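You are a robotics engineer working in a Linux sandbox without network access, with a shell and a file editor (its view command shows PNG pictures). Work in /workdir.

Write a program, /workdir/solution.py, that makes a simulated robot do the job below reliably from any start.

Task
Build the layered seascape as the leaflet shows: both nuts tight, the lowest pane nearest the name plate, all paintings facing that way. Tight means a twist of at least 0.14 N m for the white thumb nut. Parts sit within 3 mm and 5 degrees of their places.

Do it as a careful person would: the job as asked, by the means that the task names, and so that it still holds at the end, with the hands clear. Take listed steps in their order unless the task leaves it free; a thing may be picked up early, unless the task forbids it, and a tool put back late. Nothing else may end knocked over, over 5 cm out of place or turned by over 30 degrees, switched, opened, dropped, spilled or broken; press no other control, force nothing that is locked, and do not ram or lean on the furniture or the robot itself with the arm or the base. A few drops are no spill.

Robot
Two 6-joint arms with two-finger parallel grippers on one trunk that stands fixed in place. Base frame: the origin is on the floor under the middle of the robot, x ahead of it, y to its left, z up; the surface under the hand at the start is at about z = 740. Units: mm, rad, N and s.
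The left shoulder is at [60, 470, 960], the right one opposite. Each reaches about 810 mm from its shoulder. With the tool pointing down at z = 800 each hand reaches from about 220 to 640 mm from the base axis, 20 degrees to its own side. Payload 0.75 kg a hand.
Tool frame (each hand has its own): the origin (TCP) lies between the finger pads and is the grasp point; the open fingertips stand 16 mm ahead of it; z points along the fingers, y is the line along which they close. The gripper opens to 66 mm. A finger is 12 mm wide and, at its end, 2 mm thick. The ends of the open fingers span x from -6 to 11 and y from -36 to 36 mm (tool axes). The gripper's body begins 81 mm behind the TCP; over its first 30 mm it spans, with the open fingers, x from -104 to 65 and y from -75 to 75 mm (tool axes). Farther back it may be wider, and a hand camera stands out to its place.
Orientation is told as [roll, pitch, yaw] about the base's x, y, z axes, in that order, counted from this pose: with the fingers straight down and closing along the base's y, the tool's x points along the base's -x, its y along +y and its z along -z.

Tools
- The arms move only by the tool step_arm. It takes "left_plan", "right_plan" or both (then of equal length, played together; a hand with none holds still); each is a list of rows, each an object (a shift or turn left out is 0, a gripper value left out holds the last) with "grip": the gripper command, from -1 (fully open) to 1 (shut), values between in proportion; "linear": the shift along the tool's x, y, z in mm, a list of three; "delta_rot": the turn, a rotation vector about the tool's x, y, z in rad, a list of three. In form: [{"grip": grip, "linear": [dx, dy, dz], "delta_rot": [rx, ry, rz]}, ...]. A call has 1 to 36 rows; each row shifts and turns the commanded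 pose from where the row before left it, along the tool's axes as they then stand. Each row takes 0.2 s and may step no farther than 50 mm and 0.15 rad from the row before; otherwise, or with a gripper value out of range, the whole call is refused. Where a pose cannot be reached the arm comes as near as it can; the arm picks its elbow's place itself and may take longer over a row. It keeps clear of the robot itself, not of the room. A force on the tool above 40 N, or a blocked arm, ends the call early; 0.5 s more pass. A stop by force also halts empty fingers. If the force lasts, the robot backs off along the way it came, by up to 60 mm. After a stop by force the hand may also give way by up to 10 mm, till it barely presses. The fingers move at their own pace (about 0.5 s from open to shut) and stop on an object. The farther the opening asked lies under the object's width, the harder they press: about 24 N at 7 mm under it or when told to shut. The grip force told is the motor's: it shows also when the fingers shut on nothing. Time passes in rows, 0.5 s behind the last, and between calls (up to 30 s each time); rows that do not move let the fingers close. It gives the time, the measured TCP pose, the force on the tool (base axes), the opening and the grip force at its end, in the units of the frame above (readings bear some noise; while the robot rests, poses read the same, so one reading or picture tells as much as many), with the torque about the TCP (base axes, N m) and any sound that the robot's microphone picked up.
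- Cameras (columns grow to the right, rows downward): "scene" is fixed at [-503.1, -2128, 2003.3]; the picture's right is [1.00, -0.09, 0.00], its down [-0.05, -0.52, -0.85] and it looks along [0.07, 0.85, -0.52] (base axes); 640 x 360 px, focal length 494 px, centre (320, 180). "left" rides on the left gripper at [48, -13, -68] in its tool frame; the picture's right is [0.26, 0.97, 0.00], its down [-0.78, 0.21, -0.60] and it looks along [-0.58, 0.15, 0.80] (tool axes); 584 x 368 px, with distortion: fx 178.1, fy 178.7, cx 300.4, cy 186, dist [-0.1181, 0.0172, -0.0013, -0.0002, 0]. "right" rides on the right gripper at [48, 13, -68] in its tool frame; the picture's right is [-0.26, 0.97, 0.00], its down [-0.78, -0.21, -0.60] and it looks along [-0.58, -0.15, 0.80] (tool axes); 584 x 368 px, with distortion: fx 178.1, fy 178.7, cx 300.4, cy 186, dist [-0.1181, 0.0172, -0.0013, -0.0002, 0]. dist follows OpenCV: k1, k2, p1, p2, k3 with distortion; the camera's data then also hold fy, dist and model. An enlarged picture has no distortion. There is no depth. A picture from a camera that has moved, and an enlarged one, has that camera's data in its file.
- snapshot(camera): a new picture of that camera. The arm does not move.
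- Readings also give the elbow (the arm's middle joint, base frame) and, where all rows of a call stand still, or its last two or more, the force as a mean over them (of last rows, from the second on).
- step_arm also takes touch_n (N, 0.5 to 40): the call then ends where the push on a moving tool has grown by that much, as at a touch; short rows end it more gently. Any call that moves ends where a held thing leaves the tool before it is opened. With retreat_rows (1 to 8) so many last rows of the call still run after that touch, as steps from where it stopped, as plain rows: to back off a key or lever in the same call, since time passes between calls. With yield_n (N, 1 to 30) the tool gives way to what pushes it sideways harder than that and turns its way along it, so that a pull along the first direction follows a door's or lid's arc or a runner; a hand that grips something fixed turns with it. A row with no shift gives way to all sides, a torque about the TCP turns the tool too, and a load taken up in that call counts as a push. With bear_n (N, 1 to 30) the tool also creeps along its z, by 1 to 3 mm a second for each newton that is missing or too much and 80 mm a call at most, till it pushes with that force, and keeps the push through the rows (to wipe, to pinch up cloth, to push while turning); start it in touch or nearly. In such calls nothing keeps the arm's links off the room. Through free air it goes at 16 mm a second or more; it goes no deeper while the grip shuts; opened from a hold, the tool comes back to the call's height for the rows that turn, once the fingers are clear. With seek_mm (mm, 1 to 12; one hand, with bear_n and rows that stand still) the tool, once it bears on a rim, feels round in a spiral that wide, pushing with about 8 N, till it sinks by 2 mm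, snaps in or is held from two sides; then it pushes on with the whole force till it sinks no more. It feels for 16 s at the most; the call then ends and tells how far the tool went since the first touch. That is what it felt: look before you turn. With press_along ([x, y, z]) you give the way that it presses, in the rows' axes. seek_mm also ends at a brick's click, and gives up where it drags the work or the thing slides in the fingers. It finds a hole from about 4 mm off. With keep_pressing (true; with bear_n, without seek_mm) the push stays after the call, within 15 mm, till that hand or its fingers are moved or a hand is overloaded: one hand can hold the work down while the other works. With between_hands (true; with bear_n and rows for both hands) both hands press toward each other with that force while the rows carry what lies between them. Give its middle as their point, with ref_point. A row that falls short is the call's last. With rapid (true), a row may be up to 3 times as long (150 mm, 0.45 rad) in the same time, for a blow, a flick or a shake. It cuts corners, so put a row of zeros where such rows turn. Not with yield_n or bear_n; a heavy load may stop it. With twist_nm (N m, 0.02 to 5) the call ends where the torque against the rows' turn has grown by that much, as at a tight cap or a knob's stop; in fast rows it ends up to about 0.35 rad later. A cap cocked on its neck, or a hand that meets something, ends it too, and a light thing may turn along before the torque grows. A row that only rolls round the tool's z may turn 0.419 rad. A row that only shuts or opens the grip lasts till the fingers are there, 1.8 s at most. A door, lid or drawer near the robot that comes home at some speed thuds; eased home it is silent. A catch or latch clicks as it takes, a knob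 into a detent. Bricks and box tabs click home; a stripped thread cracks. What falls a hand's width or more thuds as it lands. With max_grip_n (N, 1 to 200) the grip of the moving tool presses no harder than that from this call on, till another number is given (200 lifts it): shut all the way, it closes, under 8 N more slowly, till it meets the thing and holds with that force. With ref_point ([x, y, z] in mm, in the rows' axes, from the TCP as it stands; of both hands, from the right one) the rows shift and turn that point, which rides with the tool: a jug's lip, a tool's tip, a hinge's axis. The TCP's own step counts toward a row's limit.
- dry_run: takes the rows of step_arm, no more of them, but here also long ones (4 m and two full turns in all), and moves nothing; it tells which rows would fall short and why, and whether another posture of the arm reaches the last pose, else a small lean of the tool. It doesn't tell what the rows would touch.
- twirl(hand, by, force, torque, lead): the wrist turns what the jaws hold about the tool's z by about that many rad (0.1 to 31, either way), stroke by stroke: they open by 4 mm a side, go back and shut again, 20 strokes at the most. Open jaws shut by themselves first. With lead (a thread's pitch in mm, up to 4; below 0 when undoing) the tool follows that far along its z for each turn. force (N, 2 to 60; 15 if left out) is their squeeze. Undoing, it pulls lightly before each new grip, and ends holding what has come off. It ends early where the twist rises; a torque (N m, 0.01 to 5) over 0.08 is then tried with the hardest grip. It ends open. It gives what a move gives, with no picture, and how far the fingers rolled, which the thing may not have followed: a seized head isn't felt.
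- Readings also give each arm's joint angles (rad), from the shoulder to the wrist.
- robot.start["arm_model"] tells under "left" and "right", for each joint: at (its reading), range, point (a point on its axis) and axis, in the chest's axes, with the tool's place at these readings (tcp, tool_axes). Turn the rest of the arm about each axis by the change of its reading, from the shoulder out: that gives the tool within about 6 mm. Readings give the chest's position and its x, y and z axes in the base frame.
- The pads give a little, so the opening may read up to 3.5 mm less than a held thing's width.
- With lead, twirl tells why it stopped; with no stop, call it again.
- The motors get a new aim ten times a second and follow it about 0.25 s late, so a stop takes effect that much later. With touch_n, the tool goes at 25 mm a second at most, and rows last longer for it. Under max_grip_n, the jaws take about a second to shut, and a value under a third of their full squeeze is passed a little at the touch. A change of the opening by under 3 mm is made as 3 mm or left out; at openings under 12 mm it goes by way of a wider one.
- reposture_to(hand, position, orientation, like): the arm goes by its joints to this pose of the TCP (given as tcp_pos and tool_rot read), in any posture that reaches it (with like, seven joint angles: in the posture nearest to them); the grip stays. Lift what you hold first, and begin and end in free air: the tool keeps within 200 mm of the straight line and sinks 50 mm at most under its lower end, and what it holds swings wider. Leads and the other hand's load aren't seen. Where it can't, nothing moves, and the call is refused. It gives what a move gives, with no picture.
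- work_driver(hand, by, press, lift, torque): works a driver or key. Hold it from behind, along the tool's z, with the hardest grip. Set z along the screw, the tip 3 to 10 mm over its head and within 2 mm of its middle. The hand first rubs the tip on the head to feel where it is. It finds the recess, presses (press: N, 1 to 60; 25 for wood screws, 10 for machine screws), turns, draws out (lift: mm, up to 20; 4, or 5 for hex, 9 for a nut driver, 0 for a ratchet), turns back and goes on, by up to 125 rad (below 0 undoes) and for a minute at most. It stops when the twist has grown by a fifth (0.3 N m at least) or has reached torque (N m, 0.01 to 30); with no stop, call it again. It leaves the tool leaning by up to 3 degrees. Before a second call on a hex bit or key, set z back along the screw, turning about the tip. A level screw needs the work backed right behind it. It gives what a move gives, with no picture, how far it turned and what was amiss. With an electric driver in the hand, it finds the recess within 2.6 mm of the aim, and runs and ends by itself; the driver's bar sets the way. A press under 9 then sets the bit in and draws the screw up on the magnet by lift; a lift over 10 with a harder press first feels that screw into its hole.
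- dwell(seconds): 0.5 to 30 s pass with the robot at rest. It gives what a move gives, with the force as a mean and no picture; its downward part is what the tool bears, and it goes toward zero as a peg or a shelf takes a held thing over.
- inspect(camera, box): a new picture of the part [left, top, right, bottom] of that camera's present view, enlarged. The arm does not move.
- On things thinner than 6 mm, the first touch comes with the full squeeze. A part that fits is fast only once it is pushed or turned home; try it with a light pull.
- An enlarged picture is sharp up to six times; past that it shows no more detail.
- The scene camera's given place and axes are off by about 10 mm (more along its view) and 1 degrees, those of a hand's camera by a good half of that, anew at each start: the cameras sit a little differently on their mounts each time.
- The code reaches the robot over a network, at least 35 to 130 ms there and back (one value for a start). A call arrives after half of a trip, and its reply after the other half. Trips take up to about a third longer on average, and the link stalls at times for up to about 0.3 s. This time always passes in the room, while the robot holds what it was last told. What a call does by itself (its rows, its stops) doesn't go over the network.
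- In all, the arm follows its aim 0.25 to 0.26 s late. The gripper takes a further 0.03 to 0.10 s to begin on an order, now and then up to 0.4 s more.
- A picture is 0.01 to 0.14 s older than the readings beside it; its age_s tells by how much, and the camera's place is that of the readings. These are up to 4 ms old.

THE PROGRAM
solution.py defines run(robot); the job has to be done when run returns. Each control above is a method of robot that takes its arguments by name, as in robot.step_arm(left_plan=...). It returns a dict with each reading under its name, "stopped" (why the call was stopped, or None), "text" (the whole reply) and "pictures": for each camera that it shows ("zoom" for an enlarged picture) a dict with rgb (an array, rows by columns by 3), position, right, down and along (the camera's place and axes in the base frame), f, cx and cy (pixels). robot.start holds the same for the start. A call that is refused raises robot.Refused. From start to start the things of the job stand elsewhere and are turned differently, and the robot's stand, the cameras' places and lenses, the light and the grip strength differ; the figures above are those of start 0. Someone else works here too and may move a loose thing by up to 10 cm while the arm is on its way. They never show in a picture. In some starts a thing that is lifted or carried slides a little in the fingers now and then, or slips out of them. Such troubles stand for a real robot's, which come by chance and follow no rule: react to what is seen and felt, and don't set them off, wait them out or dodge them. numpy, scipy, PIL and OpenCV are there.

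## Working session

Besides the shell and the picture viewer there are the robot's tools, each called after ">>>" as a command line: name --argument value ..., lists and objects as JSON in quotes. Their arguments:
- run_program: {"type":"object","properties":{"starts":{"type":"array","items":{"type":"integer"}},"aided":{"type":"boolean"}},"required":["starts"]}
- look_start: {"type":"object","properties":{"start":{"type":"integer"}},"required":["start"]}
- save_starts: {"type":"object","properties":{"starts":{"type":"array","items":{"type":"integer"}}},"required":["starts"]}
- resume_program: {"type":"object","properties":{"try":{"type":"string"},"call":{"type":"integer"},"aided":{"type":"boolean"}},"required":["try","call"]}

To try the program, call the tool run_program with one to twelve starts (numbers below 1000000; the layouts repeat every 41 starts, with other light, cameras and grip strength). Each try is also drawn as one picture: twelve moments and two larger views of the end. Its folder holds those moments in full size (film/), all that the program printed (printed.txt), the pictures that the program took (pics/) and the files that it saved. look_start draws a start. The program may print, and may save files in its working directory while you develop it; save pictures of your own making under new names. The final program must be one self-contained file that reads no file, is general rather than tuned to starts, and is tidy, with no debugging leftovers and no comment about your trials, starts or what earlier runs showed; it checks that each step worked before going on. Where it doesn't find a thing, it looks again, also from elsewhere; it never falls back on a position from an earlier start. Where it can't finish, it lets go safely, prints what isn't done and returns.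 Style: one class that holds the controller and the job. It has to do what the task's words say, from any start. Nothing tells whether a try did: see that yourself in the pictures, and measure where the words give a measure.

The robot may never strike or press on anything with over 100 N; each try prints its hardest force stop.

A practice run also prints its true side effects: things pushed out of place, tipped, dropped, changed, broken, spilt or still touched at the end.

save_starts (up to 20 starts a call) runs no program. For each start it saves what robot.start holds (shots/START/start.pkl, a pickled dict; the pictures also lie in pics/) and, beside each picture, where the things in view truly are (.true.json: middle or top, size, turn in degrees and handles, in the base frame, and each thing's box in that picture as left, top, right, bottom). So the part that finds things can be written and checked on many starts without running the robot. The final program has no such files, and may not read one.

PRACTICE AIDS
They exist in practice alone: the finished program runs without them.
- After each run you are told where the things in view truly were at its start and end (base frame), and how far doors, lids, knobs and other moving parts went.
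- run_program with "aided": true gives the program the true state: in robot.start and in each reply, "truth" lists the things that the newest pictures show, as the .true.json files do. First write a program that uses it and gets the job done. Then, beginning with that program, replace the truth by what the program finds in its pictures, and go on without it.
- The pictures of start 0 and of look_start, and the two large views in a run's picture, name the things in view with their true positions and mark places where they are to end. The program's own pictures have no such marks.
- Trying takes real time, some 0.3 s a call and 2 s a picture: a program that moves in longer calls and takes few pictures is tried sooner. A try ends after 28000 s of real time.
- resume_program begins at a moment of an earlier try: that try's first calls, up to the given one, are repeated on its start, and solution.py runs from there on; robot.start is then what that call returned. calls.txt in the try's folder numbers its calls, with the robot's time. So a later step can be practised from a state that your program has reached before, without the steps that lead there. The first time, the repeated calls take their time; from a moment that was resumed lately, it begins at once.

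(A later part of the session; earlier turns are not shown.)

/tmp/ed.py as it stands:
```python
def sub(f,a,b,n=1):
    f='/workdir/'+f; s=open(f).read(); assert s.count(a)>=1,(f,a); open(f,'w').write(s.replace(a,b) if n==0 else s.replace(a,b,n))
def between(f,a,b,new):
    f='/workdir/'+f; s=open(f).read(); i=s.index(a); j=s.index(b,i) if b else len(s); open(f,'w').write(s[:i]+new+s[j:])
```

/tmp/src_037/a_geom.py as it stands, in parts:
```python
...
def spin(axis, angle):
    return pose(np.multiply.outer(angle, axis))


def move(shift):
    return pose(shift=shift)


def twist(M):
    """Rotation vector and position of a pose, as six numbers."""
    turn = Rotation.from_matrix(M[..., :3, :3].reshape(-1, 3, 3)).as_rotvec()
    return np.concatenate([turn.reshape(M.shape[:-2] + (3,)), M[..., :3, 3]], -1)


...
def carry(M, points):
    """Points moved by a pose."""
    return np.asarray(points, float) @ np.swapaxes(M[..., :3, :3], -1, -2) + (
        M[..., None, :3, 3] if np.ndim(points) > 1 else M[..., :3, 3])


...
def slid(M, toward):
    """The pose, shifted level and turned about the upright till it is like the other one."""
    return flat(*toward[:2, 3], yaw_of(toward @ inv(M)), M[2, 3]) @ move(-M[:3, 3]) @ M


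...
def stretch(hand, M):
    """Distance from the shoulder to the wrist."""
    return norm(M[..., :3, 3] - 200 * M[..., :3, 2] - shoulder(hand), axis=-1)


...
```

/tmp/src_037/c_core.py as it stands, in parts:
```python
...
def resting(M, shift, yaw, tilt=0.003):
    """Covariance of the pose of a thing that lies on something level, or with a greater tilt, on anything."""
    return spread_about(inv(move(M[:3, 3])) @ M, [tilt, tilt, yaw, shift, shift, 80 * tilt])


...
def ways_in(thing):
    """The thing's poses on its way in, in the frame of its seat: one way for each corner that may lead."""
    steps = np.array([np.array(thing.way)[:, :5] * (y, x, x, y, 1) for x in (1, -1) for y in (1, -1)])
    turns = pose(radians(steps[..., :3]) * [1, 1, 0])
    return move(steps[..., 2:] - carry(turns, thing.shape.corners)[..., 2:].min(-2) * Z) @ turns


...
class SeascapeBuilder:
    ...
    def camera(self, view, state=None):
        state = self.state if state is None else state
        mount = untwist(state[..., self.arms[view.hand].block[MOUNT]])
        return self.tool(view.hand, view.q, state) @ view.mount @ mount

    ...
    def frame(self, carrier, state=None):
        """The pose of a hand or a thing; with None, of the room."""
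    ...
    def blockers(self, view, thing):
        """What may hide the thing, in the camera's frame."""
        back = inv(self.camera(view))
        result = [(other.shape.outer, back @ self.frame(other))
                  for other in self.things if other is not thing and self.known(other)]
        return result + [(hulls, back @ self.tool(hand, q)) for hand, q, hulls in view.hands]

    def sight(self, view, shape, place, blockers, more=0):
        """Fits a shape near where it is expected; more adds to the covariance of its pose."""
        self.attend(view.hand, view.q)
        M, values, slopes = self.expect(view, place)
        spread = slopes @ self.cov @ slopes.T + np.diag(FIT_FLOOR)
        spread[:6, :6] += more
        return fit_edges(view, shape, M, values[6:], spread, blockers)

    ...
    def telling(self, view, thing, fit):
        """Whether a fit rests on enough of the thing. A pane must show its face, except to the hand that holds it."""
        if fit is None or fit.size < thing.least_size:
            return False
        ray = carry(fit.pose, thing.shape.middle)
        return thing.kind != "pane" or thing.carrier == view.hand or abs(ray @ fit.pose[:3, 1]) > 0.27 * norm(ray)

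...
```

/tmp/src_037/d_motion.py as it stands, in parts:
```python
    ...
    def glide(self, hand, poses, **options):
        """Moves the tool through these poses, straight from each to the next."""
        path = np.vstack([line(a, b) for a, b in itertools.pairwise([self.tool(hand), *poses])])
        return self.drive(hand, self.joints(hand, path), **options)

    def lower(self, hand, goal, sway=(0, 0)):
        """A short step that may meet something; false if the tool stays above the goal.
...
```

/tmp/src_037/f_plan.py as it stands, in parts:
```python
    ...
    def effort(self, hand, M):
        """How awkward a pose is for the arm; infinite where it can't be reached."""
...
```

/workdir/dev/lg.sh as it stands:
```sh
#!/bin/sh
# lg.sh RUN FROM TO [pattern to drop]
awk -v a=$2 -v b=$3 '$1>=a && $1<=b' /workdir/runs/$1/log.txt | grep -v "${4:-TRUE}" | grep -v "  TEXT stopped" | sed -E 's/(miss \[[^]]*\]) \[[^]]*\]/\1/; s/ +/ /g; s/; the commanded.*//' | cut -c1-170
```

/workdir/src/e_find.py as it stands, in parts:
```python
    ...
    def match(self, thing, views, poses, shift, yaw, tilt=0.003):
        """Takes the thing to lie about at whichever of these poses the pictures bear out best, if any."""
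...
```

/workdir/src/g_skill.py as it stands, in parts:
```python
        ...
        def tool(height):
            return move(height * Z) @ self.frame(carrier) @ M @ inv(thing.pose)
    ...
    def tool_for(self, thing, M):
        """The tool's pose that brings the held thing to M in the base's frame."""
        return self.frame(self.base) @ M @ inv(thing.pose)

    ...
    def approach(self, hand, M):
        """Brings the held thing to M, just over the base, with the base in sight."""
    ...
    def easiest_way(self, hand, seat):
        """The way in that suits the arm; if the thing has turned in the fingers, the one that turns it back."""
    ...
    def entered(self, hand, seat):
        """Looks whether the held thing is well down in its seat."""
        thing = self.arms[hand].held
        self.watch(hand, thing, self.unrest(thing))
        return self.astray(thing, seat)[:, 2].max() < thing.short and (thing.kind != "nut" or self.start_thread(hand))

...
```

```bash
cd /workdir && python3 - <<'EOF'
exec(open('/tmp/ed.py').read())
between('src/e_find.py','    def match(self, thing, views, poses','        if best[1] is None:\n            thing.pose = former','''    def match(self, thing, views, poses, shift, yaw, tilt=0.003):
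        """Takes the thing to lie about at whichever of these poses the pictures bear out best, if any.

        Of several pictures, all are tried once more with what the clearest one shows.
        """
        former, best = thing.pose, (-np.inf, None)
        for M in poses:
            for _ in views[:2]:
                thing.pose, spread, fits = M, resting(M, shift, yaw, tilt), []
                for view in views:
                    fit = self.sight(view, thing.shape, lambda _: M, self.blockers(view, thing), spread)
                    if self.telling(view, thing, fit):
                        fits.append((fit.size, fit.share - 0.5, self.camera(view) @ fit.pose))
                if not fits:
                    break
                found = max(fits, key=lambda fit: fit[0] * fit[1])[2]
                M, merit = found if tilt > 0.01 else slid(M, found), sum(size * share for size, share, _ in fits)
                if merit > max(best[0], (thing.least_share - 0.4) * sum(size for size, _, _ in fits)):
                    best = merit, M
''')
EOF
sed -n 22,52p src/e_find.py; (OMP_NUM_THREADS=1 python3 /tmp/t34.py 2>&1 | grep -v "^ ") ; time (OMP_NUM_THREADS=1 python3 /tmp/t13.py 0 2 pane > /tmp/o0.txt 2>&1 & OMP_NUM_THREADS=1 python3 /tmp/t13.py 1 2 pane > /tmp/o1.txt 2>&1; wait); cat /tmp/o0.txt /tmp/o1.txt | sort | awk '{print}' | grep -v " ok " ; cat /tmp/o0.txt /tmp/o1.txt | grep -c " ok "
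```

```text
            if (weight > 0.05).any():
                layer -= np.median((layer - rough)[weight > 0.05], axis=0)
        return (layers * weights).sum(0) / total, total[..., 0] > 1e-4

    def match(self, thing, views, poses, shift, yaw, tilt=0.003):
        """Takes the thing to lie about at whichever of these poses the pictures bear out best, if any.

        Of several pictures, all are tried once more with what the clearest one shows.
        """
        former, best = thing.pose, (-np.inf, None)
        for M in poses:
            for _ in views[:2]:
                thing.pose, spread, fits = M, resting(M, shift, yaw, tilt), []
                for view in views:
                    fit = self.sight(view, thing.shape, lambda _: M, self.blockers(view, thing), spread)
                    if self.telling(view, thing, fit):
                        fits.append((fit.size, fit.share - 0.5, self.camera(view) @ fit.pose))
                if not fits:
                    break
                found = max(fits, key=lambda fit: fit[0] * fit[1])[2]
                M, merit = found if tilt > 0.01 else slid(M, found), sum(size * share for size, share, _ in fits)
                if merit > max(best[0], (thing.least_share - 0.4) * sum(size for size, _, _ in fits)):
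                    best = merit, M
        if best[1] is None:
            thing.pose = former
            return False
        self.put(thing, None, best[1], resting(best[1], 1.5 * shift, yaw, tilt))
        return any([self.see(view, thing) for view in views])

    def survey(self):
        """Pictures of the whole table from high up, in postures that also tell the arms' errors."""
A nut is tight: the twist on it has reached 0.31 N m.
A nut is tight: the twist on it has reached 0.32 N m.
353 last (385.5,315.0,749.6|-0.0,-0.0,-90.3)
True
True
(377.8,315.2,764.3|80.0,-79.9,-61.9) [347.8  315.19 756.51]
30.724983365708823 left 1.8007779121398926
(-62.0,0.0,10.0|0.0,90.0,-0.0) 38.0 ['(364.6,390.6,775.8|127.2,-8.0,16.3)', '(364.5,366.6,775.7|127.2,-8.0,16.3)', '(354.9,365.2,812.6|127.2,-8.0,16.3)', '(349.3,351.3,834.4|127.2,-8.0,16.3)']
247_180 sand p t 90 z752 --  
259_240 surf p t 90 z752 --  
260_440 lighth t 78 z762 BAD [11. -4. -1.]
303_288 wave p t 90 z752 --  
310_269 wave p t 90 z752 --  
86
real	3m19.815s
user	6m27.392s
sys	0m4.543s
```

```bash
cd /workdir && python3 - <<'EOF'
exec(open('/tmp/ed.py').read())
between('src/g_skill.py','    def easiest_way(self, hand, seat):','    def entered(self, hand, seat):','''    def easiest_way(self, hand, seat, last):
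        """The way in that suits the arm and keeps the tool as planned, though the thing has turned in the fingers.

        A failed try turns it further, so the next one is led by the other end.
        """
        thing = self.arms[hand].held
        ways = seat @ ways_in(thing)
        tools = self.tool_for(thing, ways[:, 0])
        turned = norm(twist(inv(self.frame(self.base) @ seat @ thing.grasp) @ tools)[:, :3], axis=1)
        return ways[np.argmin(np.minimum(self.effort(hand, tools), 50) + stretch(hand, tools) / 100
                              + 2 * tools[:, 2, 2] + 12 * turned + 6 * (ways[:, 0, 2, 0] * last[2, 0] > 1e-4))]

    def insert(self, hand, seat):
        """Takes the held thing into its seat. Where it stands on something instead, tries a little aside.

        A part other than a pane is also in if it holds fast as it is lifted for the next try.
        """
        thing, way = self.arms[hand].held, seat[None]
        for number, radius in enumerate((0, 0, 0, 1.5, 1.5, 1.5, 2.5, 2.5, 2.5)):
            aside = move(radius * carry(spin(Z, 2.4 * number), X))
            way = aside @ self.easiest_way(hand, seat, way[0])
            self.approach(hand, way[0])
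            for step, row in zip(way[1:], thing.way[1:]):
                goal = self.tool_for(thing, step)
                if not (self.lower(hand, goal, row[5:]) or self.lower(hand, goal, (3, 4))):
                    break
            if self.entered(hand, seat):
                return True
            here = self.tool(hand)
            lifted = move((self.tool_for(thing, move(8 * Z) @ way[0]) - here)[2, 3] * Z) @ here
            self.glide(hand, [lifted], pace=0.4, free=False)
            if thing.kind != "pane" and (lifted - self.tool(hand))[2, 3] > 6:
                self.glide(hand, [here], pace=0.4, free=False)
                return True
        return False

''')
EOF
grep -n "def entered" -B3 -A3 src/g_skill.py; for r in runs/03[5-8]_start*; do [ -f $r/log.txt ] && grep -H "ENTERED -> False" $r/log.txt | cut -d: -f1,2 | tr '\n' ' '; done; echo; cat dev/sum.sh
```

```text
214-                return True
215-        return False
216-
217:    def entered(self, hand, seat):
218-        """Looks whether the held thing is well down in its seat."""
219-        thing = self.arms[hand].held
220-        self.watch(hand, thing, self.unrest(thing))
runs/037_start475/log.txt:66 ENTERED -> False runs/037_start475/log.txt:78 ENTERED -> False runs/037_start475/log.txt:89 ENTERED -> False runs/037_start475/log.txt:100 ENTERED -> False runs/037_start475/log.txt:112 ENTERED -> False runs/037_start475/log.txt:124 ENTERED -> False runs/037_start475/log.txt:136 ENTERED -> False runs/037_start475/log.txt:149 ENTERED -> False runs/037_start481/log.txt:96 ENTERED -> False runs/037_start481/log.txt:123 ENTERED -> False runs/037_start481/log.txt:134 ENTERED -> False runs/037_start481/log.txt:145 ENTERED -> False runs/037_start481/log.txt:156 ENTERED -> False runs/037_start481/log.txt:167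 ENTERED -> False runs/037_start481/log.txt:178 ENTERED -> False runs/037_start481/log.txt:189 ENTERED -> False runs/037_start481/log.txt:200 ENTERED -> False runs/037_start481/log.txt:211 ENTERED -> False runs/037_start481/log.txt:238 ENTERED -> False runs/037_start481/log.txt:249 ENTERED -> False runs/037_start481/log.txt:260 ENTERED -> False runs/037_start481/log.txt:272 ENTERED -> False runs/037_start481/log.txt:283 ENTERED -> False runs/037_start481/log.txt:294 ENTERED -> False runs/037_start481/log.txt:305 ENTERED -> False runs/037_start481/log.txt:316 ENTERED -> False runs/037_start481/log.txt:327 ENTERED -> False runs/037_start481/log.txt:355 ENTERED -> False runs/037_start481/log.txt:368 ENTERED -> False runs/037_start481/log.txt:379 ENTERED -> False runs/037_start481/log.txt:390 ENTERED -> False runs/037_start482/log.txt:111 ENTERED -> False runs/038_start492/log.txt:531 ENTERED -> False runs/038_start492/log.txt:547 ENTERED -> False runs/038_start492/log.txt:563 ENTERED -> False runs/038_start493/log.txt:485 ENTERED -> False runs/038_start495/log.txt:518 ENTERED -> False 
#!/bin/sh
# one line per run: steps with tries
for d in /workdir/runs/$1_*; do printf "%s: " $(basename $d | sed 's/.*start//'); awk '/ MARK /{printf "%s@%d ", $3, $1} /ENTERED -> False/{printf "x"} /ENTERED -> True/{printf "+"} / RECOVER [a-z]/{printf "R(%d)",$1} / LOCATE [a-z]/{printf "L%s(%d)",substr($3,1,2),$1} /STOPPED/{printf "S(%d)",$1} /out of reach/{printf "O(%d)",$1} /SET_DOWN [a-z]/{printf "d"} /TAKE_HOLD -> False/{printf "t"} /SCREW -> False/{printf "N(%d)",$1} /SCREW -> True/{printf "n"}' $d/log.txt; echo; done
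```

```bash
cd /workdir && sh dev/sum.sh 037 | cut -c1-200; sh dev/lg.sh 037_start475 48 104 XXXX | grep -v "TRUE [^l]" | grep -v "see base"
```

```text
474: found@47 +bar@69 ++rails@112 dnear@139 +n+nnuts@288 Lsa(288)+sand@316 Lsu(316)+surf@347 Lwa(347)+wave@376 Lbo(376)+boat@408 Lli(408)+lighthouse@437 Lhi(437)+hill@466 Lsu(466)+sunset@495 true@498 
475: found@46 xxxxxxxx+bar@164 d++rails@225 ddnear@300 +n+nnuts@452 Lsa(452)+sand@480 Lsu(480)+surf@509 Lwa(509)+wave@539 Lbo(539)+boat@570 Lli(570)+lighthouse@599 Lhi(599)+hill@628 Lsu(628)Lba(643)+s
476: found@49 +bar@71 ++rails@115 dnear@142 +n+nnuts@289 Lsa(289)+sand@317 Lsu(317)+surf@348 Lwa(348)+wave@377 Lbo(377)+boat@408 Lli(408)+lighthouse@437 Lhi(437)+hill@466 Lsu(466)+sunset@495 true@498 
477: found@47 +bar@69 ++rails@114 near@125 +n+nnuts@260 Lsa(260)+sand@288 Lsu(288)+surf@317 Lwa(317)+wave@346 Lbo(346)+boat@377 Lli(377)+lighthouse@406 Lhi(406)+hill@435 Lsu(435)+sunset@464 true@467 
478: found@46 S(55)R(55)Lli(57)+bar@82 ++rails@126 Lhi(126)Lhi(138)dnear@168 +n+nnuts@349 Lsa(349)+sand@378 Lsu(378)+surf@407 Lwa(407)+wave@436 Lbo(436)+boat@467 Lli(467)+lighthouse@496 Lhi(496)+hill@
479: found@47 +bar@69 ++rails@111 dnear@137 +n+nnuts@282 Lsa(282)+sand@312 Lsu(312)+surf@342 Lwa(342)+wave@371 Lbo(371)+boat@402 Lli(402)+lighthouse@431 Lhi(431)+hill@460 Lsu(460)+sunset@489 true@492 
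480: found@47 +bar@70 ++rails@113 dnear@140 +n+nnuts@296 Lsa(296)+sand@324 Lsu(324)+surf@353 Lwa(353)+wave@382 Lbo(382)+boat@413 Lli(413)+lighthouse@442 Lhi(442)+hill@471 Lsu(471)+sunset@500 true@503 
481: found@56 +bar@77 xxxxxxxxxxdxxxxxxxxxdxxxx
482: found@47 +bar@69 +x+rails@125 near@137 +n+nnuts@278 Lsa(278)+sand@306 Lsu(306)+surf@335 Lwa(335)+wave@364 Lbo(364)+boat@395 Lli(395)+lighthouse@424 Lhi(424)+hill@453 Lsu(453)+sunset@482 true@485 
483: found@46 +bar@69 ++rails@113 dnear@141 +n+nnuts@286 Lsa(286)S(296)R(296)Lsa(298)+sand@333 Lsu(333)+surf@362 Lwa(362)+wave@391 Lbo(391)+boat@422 Lli(422)+lighthouse@452 Lhi(452)+hill@481 Lsu(481)S
484: found@46 +bar@68 ++rails@112 near@124 +n+nnuts@266 Lsa(266)+sand@295 Lsu(295)+surf@326 Lwa(326)+wave@355 Lbo(355)+boat@387 Lli(387)+lighthouse@416 Lhi(416)+hill@445 Lsu(445)+sunset@474 true@477 
485: found@48 +bar@70 ++rails@115 dnear@143 +n+nnuts@298 Lsa(298)+sand@327 Lsu(327)+surf@356 Lwa(356)+wave@385 Lbo(385)+boat@417 Lli(417)+lighthouse@446 Lhi(446)+hill@475 Lsu(475)+sunset@504 true@507 
48 travel left True [424.8 233.77 808.53] miss [ 1.27 -0.53 -0.16]
49 see light bar True 0.85/124/1.3 0.85/124/1.3 0.86/124/1.0 moved (0.7,1.0,0.9|0.1,-0.2,-0.0) pose (432.4,276.3,750.3|-0.0,0.0,-99.7)
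49 MATCH light bar
49 see light bar True 0.85/124/0.6 moved (0.0,0.0,0.2|-0.1,-0.1,0.0) pose (432.5,276.1,750.3|-0.1,0.0,-99.7)
49 MATCH -> True
49 DESCEND left
50 glide left True miss [ 0.64 -2.63 0.35] F [-9.2, 9.9, 2.9] op 30.0 
51 glide left True miss [-0.83 0.88 -0.02] F [2.0, -3.2, 4.9] op 30.0 
52 glide left True miss [ 1.48 -0.43 -1.2 ] F [-10.2, 9.6, 4.7] op 30.0 
52 DESCEND -> True
53 grip left 0 -> 20.7 32.7
53 TAKE_HOLD -> True
54 glide left True miss [ 0.99 1.85 -1.4 ] F [12.2, -12.6, -8.7] op 20.7 in base (-2.7,-239.6,34.3|-0.1,0.1,80.7)
54 PICK -> True
54 PLACE left
54 INSERT left
55 travel right True [ 300. -330. 1000.] miss [ 0.29 1.67 -0.14]
56 travel left True [386.69 40.29 819.72] miss [-1.54 -1.12 1.15]
57 TRUE light bar [432.0, 38.0, 805.0] yaw -89.0 z [791.0, 818.0] tilt=11
57 see light bar True 0.53/68/1.0 0.55/68/0.9 0.81/69/1.7 moved (-1.0,0.6,0.1|0.3,-0.1,0.5) pose (-20.5,-0.5,45.5|-169.2,0.8,61.4)
58 glide left True miss [-0.69 -0.22 -0.96] F [1.3, -3.1, 4.2] op 20.7 in base (2.7,2.3,36.4|10.2,-2.6,-0.0)
59 TRUE light bar [432.0, 39.0, 793.0] yaw -90.0 z [780.0, 806.0] tilt=10
59 see light bar True 0.81/69/1.0 0.81/69/0.4 0.82/69/0.2 moved (-0.1,-0.0,-0.2|0.0,0.1,-0.0) pose (-20.4,-0.5,45.8|-169.2,0.7,61.3)
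60 glide left True miss [ 0.81 0.84 -0.3 ] F [-1.0, -3.8, 4.4] op 20.7 in base (1.1,1.2,30.2|10.0,-2.3,-0.1)
61 glide left True miss [ 0.69 -0.56 -0.51] F [-4.2, 11.7, 5.8] op 20.7 in base (1.2,2.4,24.3|10.0,-2.3,0.2)
62 glide left True miss [-1.13 -2.94 0.06] F [3.4, -14.5, -8.8] op 20.7 in base (0.1,2.4,24.8|9.8,-2.5,-0.6)
63 glide left True miss [ 1.03 -3.86 3.6 ] F [-6.0, 13.7, 7.3] op 20.7 in base (-1.9,3.5,22.6|2.5,-0.1,-0.2)
65 glide left True miss [ 4.6 -0.7 3.49] F [-4.4, 11.3, 6.6] op 20.7 in base (-4.7,0.8,19.4|0.3,0.3,-0.0)
65 ENTERED left
66 TRUE light bar [438.0, 40.0, 778.0] yaw -90.0 z [767.0, 790.0] tilt=2
66 see light bar True 0.63/53/1.6 0.85/57/1.4 0.85/58/0.6 moved (-0.5,0.1,1.5|0.1,1.9,0.0) pose (-21.8,-0.6,44.9|-170.2,0.8,58.4)
66 ENTERED -> False
67 glide left True miss [ 0.84 -1.72 0.52] F [0.8, 0.3, -8.7] op 20.7 in base (-6.1,2.4,42.1|0.2,2.3,0.0)
68 travel left True [387.89 41.17 815.81] miss [ 2.04 -0.07 -0.78]
69 TRUE light bar [438.0, 40.0, 803.0] yaw -90.0 z [789.0, 816.0] tilt=10
69 see light bar True 0.79/76/0.7 0.79/76/0.6 0.80/76/0.3 moved (-0.1,-0.1,-0.0|-0.0,-0.0,-0.0) pose (-21.9,-0.6,44.9|-170.2,0.8,58.4)
70 glide left True miss [ 1.07 1.14 -1.79] F [0.6, -1.9, 4.0] op 20.7 in base (-3.0,0.7,35.3|9.9,2.2,0.2)
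71 TRUE light bar [436.0, 41.0, 792.0] yaw -90.0 z [779.0, 805.0] tilt=10
71 see light bar True 0.80/77/1.9 0.81/77/0.3 0.81/77/0.1 moved (0.1,0.0,-0.3|-0.0,0.1,0.0) pose (-21.6,-0.6,45.1|-170.2,0.8,58.3)
72 glide left True miss [ 0.48 2.03 -2.35] F [-0.6, -0.9, 4.7] op 20.7 in base (-2.4,-0.2,27.8|9.7,2.3,0.0)
73 glide left True miss [ 0.77 -1.7 0.04] F [-4.9, 10.6, 5.8] op 20.7 in base (-2.8,3.9,24.8|10.3,2.6,-0.1)
74 glide left True miss [ 1.25 -0.64 0.04] F [6.8, -13.3, -9.2] op 20.7 in base (-0.3,-0.5,24.9|10.0,2.7,0.1)
75 glide left True miss [ 2.41 -1.8 2.26] F [-6.4, 15.1, 5.7] op 20.7 in base (-1.8,1.0,21.1|1.6,0.7,-0.1)
76 glide left True miss [ 2.59 -0.91 3.85] F [-6.9, 15.8, 7.0] op 20.7 in base (-2.7,0.8,19.8|-0.1,0.3,0.0)
77 ENTERED left
78 TRUE light bar [437.0, 39.0, 778.0] yaw -90.0 z [767.0, 789.0] tilt=2
78 see light bar True 0.70/58/1.4 0.82/61/0.8 0.82/61/0.3 moved (-0.3,0.0,1.3|0.0,1.3,-0.0) pose (-22.6,-0.6,44.3|-170.8,0.8,56.4)
78 ENTERED -> False
79 glide left True miss [-1.92 1.69 -3.69] F [2.4, -4.9, -9.7] op 20.7 in base (-1.1,-1.0,33.6|-0.9,1.7,0.1)
80 travel left True [388.27 41.05 815.9 ] miss [ 0.26 -0.97 -1.53]
81 TRUE light bar [436.0, 39.0, 802.0] yaw -90.0 z [789.0, 815.0] tilt=10
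81 see light bar True 0.83/79/0.7 0.83/79/0.4 0.83/79/0.2 moved (0.1,-0.0,-0.1|-0.0,0.0,-0.0) pose (-22.4,-0.5,44.2|-170.8,0.7,56.4)
82 glide left True miss [ 1.49 0.24 -0.85] F [1.5, -2.2, 4.1] op 20.7 in base (-3.6,1.4,36.6|9.9,2.6,0.4)
83 TRUE light bar [437.0, 40.0, 794.0] yaw -90.0 z [780.0, 807.0] tilt=10
83 see light bar True 0.81/80/0.3 0.81/80/0.2 0.81/80/0.2 moved (-0.0,0.0,-0.0|-0.0,0.0,-0.0) pose (-22.4,-0.6,44.3|-170.9,0.7,56.4)
84 glide left True miss [-1.05 -0.8 -0.25] F [1.7, -2.6, 3.8] op 20.7 in base (-0.9,3.1,30.1|10.2,2.5,-0.2)
85 glide left True miss [ 0.43 -2. 2.44] F [-6.6, 9.6, 5.5] op 20.7 in base (-2.4,4.2,27.1|10.1,2.5,-0.2)
86 glide left True miss [-0.27 -0.64 0.73] F [6.7, -14.1, -8.5] op 20.7 in base (1.3,-0.3,25.3|10.1,2.4,-0.1)
87 glide left True miss [ 0.29 -1.43 1.98] F [-5.2, 13.6, 4.2] op 20.7 in base (0.4,1.0,20.7|2.1,0.5,-0.3)
88 glide left True miss [-0.06 -1.35 3.49] F [-10.3, 18.2, 8.9] op 20.7 in base (0.0,1.3,19.2|-0.1,0.1,0.0)
88 ENTERED left
89 TRUE light bar [434.0, 39.0, 778.0] yaw -90.0 z [768.0, 787.0] tilt=1
89 see light bar True 0.77/61/1.5 0.83/64/0.6 0.83/64/0.2 moved (-0.4,0.0,1.0|-0.0,1.0,0.0) pose (-23.4,-0.6,43.7|-171.3,0.7,54.9)
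89 ENTERED -> False
90 glide left True miss [ 1.07 -1.94 2.1 ] F [0.9, -3.5, -8.8] op 20.7 in base (-1.5,3.0,39.0|0.0,1.3,0.1)
91 travel left True [387.4 39.73 815.74] miss [ 0.25 0.16 -2.29]
92 TRUE light bar [435.0, 39.0, 801.0] yaw -90.0 z [788.0, 814.0] tilt=9
92 see light bar True 0.85/83/0.7 0.85/83/0.5 0.85/83/0.3 moved (0.2,0.0,-0.1|-0.0,-0.0,0.0) pose (-23.2,-0.6,43.7|-171.4,0.8,54.9)
93 glide left True miss [ 0.18 1.43 -1.75] F [-0.4, -2.4, 4.4] op 20.7 in base (-1.2,2.0,35.6|10.0,2.5,-0.3)
94 TRUE light bar [435.0, 40.0, 792.0] yaw -90.0 z [779.0, 806.0] tilt=10
94 see light bar True 0.82/82/0.9 0.83/82/0.6 0.83/82/0.3 moved (-0.0,-0.0,-0.2|-0.0,-0.0,0.0) pose (-23.2,-0.5,43.8|-171.4,0.8,55.0)
95 glide left True miss [ 1.01 -1.16 1.4 ] F [-4.4, 11.9, 4.8] op 20.7 in base (-2.2,4.1,31.9|10.2,2.6,0.4)
96 glide left True miss [-0.18 -0.07 0.58] F [1.4, -2.6, 3.5] op 20.7 in base (-0.9,3.1,25.2|9.9,2.5,0.1)
97 glide left True miss [ 0.82 -0.8 2.28] F [7.4, -13.6, -8.1] op 20.7 in base (1.1,0.9,26.8|10.1,2.3,0.1)
98 glide left True miss [ 1.11 -2.65 4.58] F [-4.9, 12.7, 4.0] op 20.7 in base (0.5,3.4,23.3|2.4,0.5,-0.1)
99 ENTERED left
100 TRUE light bar [433.0, 38.0, 780.0] yaw -90.0 z [771.0, 788.0] tilt=2
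100 see light bar True 0.72/79/1.7 0.82/77/0.9 0.82/77/0.3 moved (0.5,0.0,-0.7|0.0,-1.3,0.0) pose (-22.4,-0.6,44.1|-170.7,0.8,56.9)
100 ENTERED -> False
101 glide left True miss [-2.12 0.18 -1.65] F [5.6, -8.9, -8.2] op 20.7 in base (2.9,2.6,34.3|1.5,-0.0,-0.2)
102 travel left True [389.95 41.07 815.59] miss [-1.69 -0.52 -1.27]
103 TRUE light bar [435.0, 40.0, 802.0] yaw -90.0 z [789.0, 815.0] tilt=10
103 see light bar True 0.79/70/1.0 0.80/70/0.7 0.81/77/0.4 moved (0.0,0.1,-0.1|0.0,-0.0,0.0) pose (-22.3,-0.6,44.2|-170.7,0.8,56.9)
104 glide left True miss [0.96 1.08 0.3 ] F [-0.1, -1.0, 4.2] op 20.7 in base (-4.4,0.6,37.6|9.7,2.5,-0.1)
```

```bash
cd /workdir && python3 - <<'EOF'
exec(open('/tmp/ed.py').read())
sub('src/g_skill.py','''        """Takes the held thing into its seat. Where it stands on something instead, tries a little aside.
''','''        """Takes the held thing into its seat. Where it stands on something instead, tries with more sway, and aside.
''')
sub('src/g_skill.py','''                goal = self.tool_for(thing, step)
                if not (self.lower(hand, goal, row[5:]) or self.lower(hand, goal, (3, 4))):''','''                goal, sway = self.tool_for(thing, step), np.maximum(row[5:], min(1.5 * number, 3))
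                if not (self.lower(hand, goal, sway) or self.lower(hand, goal, (3, 4))):''')
EOF
awk 'length>120' src/*.py; cat dev/off.py | head -60; sh mk.sh j1; cat cfg.json
```

```text
# offline dry run of the job's logic: perfect arms and eyes
exec(open('/workdir/dev/env.py').read())
class Off(SeascapeBuilder):
    out=''; t=95; between=None; turned=0; worst=(99,''); audit=False
    def lag(s,hand,q,way): return 0*q
    def sync(s,hand): s.arms[hand].synced=True
    def photograph(s,hand,points=None): s.t+=.3; s.looker=hand; return Record(hand=hand)
    def see(s,view,thing,motion=None): return True
    def see_fingers(s,view): pass
    def start_thread(s,hand): return True
    def locate(s,thing):
        if thing.kind!='pane': raise RuntimeError('locate '+thing.name)
        super().locate(thing); M=s.frame(thing); c=carry(inv(M),(s.tool(s.looker)@s.arms[s.looker].wide.mount)[:3,3])-thing.shape.middle; s.out+=f' <{s.looker[0]}{degrees(np.arcsin(c[1]/norm(c))):.0f},{norm(c):.0f}>'
    def take_hold(s,thing,plan):
        s.between=thing; s.turned=0; s.out+=f" {thing.name[:4]}:{plan.hand[0]}{plan.cost:.0f}/{degrees(np.arccos(min(1,-(s.frame(thing)@plan.grasp)[2,2]))):.0f}"; return super().take_hold(thing,plan)
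    def set_down(s,hand,c,M): s.out+=f">({M[0,3]:.0f},{M[1,3]:.0f})"; super().set_down(hand,c,M)
    def screw(s,nut,seat): s.turned=5; return super().screw(nut,seat)
    def post_watcher(s,hand):
        super().post_watcher(hand); a=s.arms[OTHER[hand]]; c=(s.tool(OTHER[hand])@a.wide.mount)[:3,3]; d=carry(inv(s.base.pose),c); s.out+=f'[{d[0]:.0f},{d[1]:.0f},{d[2]:.0f}]' if os.environ.get('W') else ''
    def drag(s,goal): s.out+=f" home({goal[0,3]:.0f},{goal[1,3]:.0f})"; super().drag(goal)
    def travel(s,hand,goal,grip=None):
        s.audit=True; out=super().travel(hand,goal,grip); s.audit=False; return out
    def make_way(s,t):
        o=super().make_way(t); s.out+=' WAY'*bool(o); return o
    def match(s,*a,**k): return True
    def fake(s,**a):
        r=dict(s.reply); r['stopped']=None; r['text']=''
        for h in SIDE:
            if h+'_plan' not in a: continue
            M=reading_pose(r,h); P=[]
            for row in a[h+'_plan']:
                M=M@pose(row.get('delta_rot',(0,0,0)),row.get('linear',(0,0,0))); s.t+=.2; P.append(M)
                if 'grip' in row:
                    o=33*(1-row['grip']); r[h+'_opening']=max(o,s.between.width-1) if s.between is not None else o
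                if not row.get('linear'): s.turned+=max(row.get('delta_rot',[0]*3)[2],0)
                q=backward(h,M)
                if stretch(h,M)>604 or (q<JOINT_LOW-.1).any() or (q>JOINT_HIGH+.1).any(): s.out+=f' !reach{stretch(h,M):.0f}{q.round(1)}' if '!reach' not in s.out[-60:] else ''
            if s.audit:
                held=s.arms[h].held; g=s.clearance(np.array(P),r[h+'_opening'],s.around(h),None if held is None else carry(held.pose,held.shape.corners)).min()
                if g<0: G=s.clearance(np.array(P),r[h+'_opening'],s.around(h),None if held is None else carry(held.pose,held.shape.corners)); s.out+=f' !gap{g:.0f}{h[0]}{"H" if held else ""}@{P[G.argmin()][:3,3].round()}{G.argmin()}/{len(G)}'
            r[h+'_tcp_pos']=M[:3,3]; r[h+'_tool_rot']=Rotation.from_matrix((M@DOWN)[:3,:3]).as_euler('xyz'); r[h+'_moment']=np.array([0,0,.25*(s.turned>40)]); s.t+=.6
        return r
def world(s):
    d=pickle.load(open(f'/workdir/shots/{s}/start.pkl','rb')); rob=Record(start=d,Refused=ZeroDivisionError); B=Off(rob); rob.step_arm=B.fake; T={}
    for c in ('scene','left','right'):
        for t in json.load(open(f'/workdir/shots/{s}/pics/000_{c}.true.json'))['things']: T[(t['name'],tuple(t['centre']))]=t
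    T=list(T.values()); get=lambda n:[t for t in T if t['name']==n]
    P=lambda t,dy=90:flat(*t['centre'][:2],radians(t['yaw']+dy),t['foot_top_z'][0])
    M=P(get('sand pane')[0])@move([200,275,0]); B.put(B.board,None,M,0); B.put(B.leaflet,B.board,LEAFLET_ON_BOARD,0)
    for p,(x,y) in zip(B.panes,HOLDERS): B.put(p,B.board,flat(x,y,-pi/2,0),0)
    B.put(B.base,None,P(get('seascape base')[0]),0); B.put(B.bar,None,P(get('light bar')[0]),0)
    for r,t in zip(B.rails,get('notched rail')): B.put(r,None,P(t,-90),0)
    for r,t in zip(B.nuts,get('white thumb nut')): B.put(r,None,P({**t,'yaw':0}),0)
    if B.nuts[1].pose is None: B.put(B.nuts[1],None,flat(*{10:(648,-262),19:(598,-303),27:(596,-297)}[s],0),0)
    if s==38: B.nuts[[n.pose[1,3]>300 for n in B.nuts].index(True)].pose=flat(386,379,pi,750.3)@spin(X,pi/2)@move(-9*Z)
    return B
def job(B):
    B.mount(B.bar,BAR_SEATS); B.fit_rails(); B.bring_base_near(); B.fit_nuts()
    for k,p in enumerate(B.panes): B.mount(p,pane_seat(k)[None])
if __name__=='__main__':
2296 solution.py
{"to":"true"}
```

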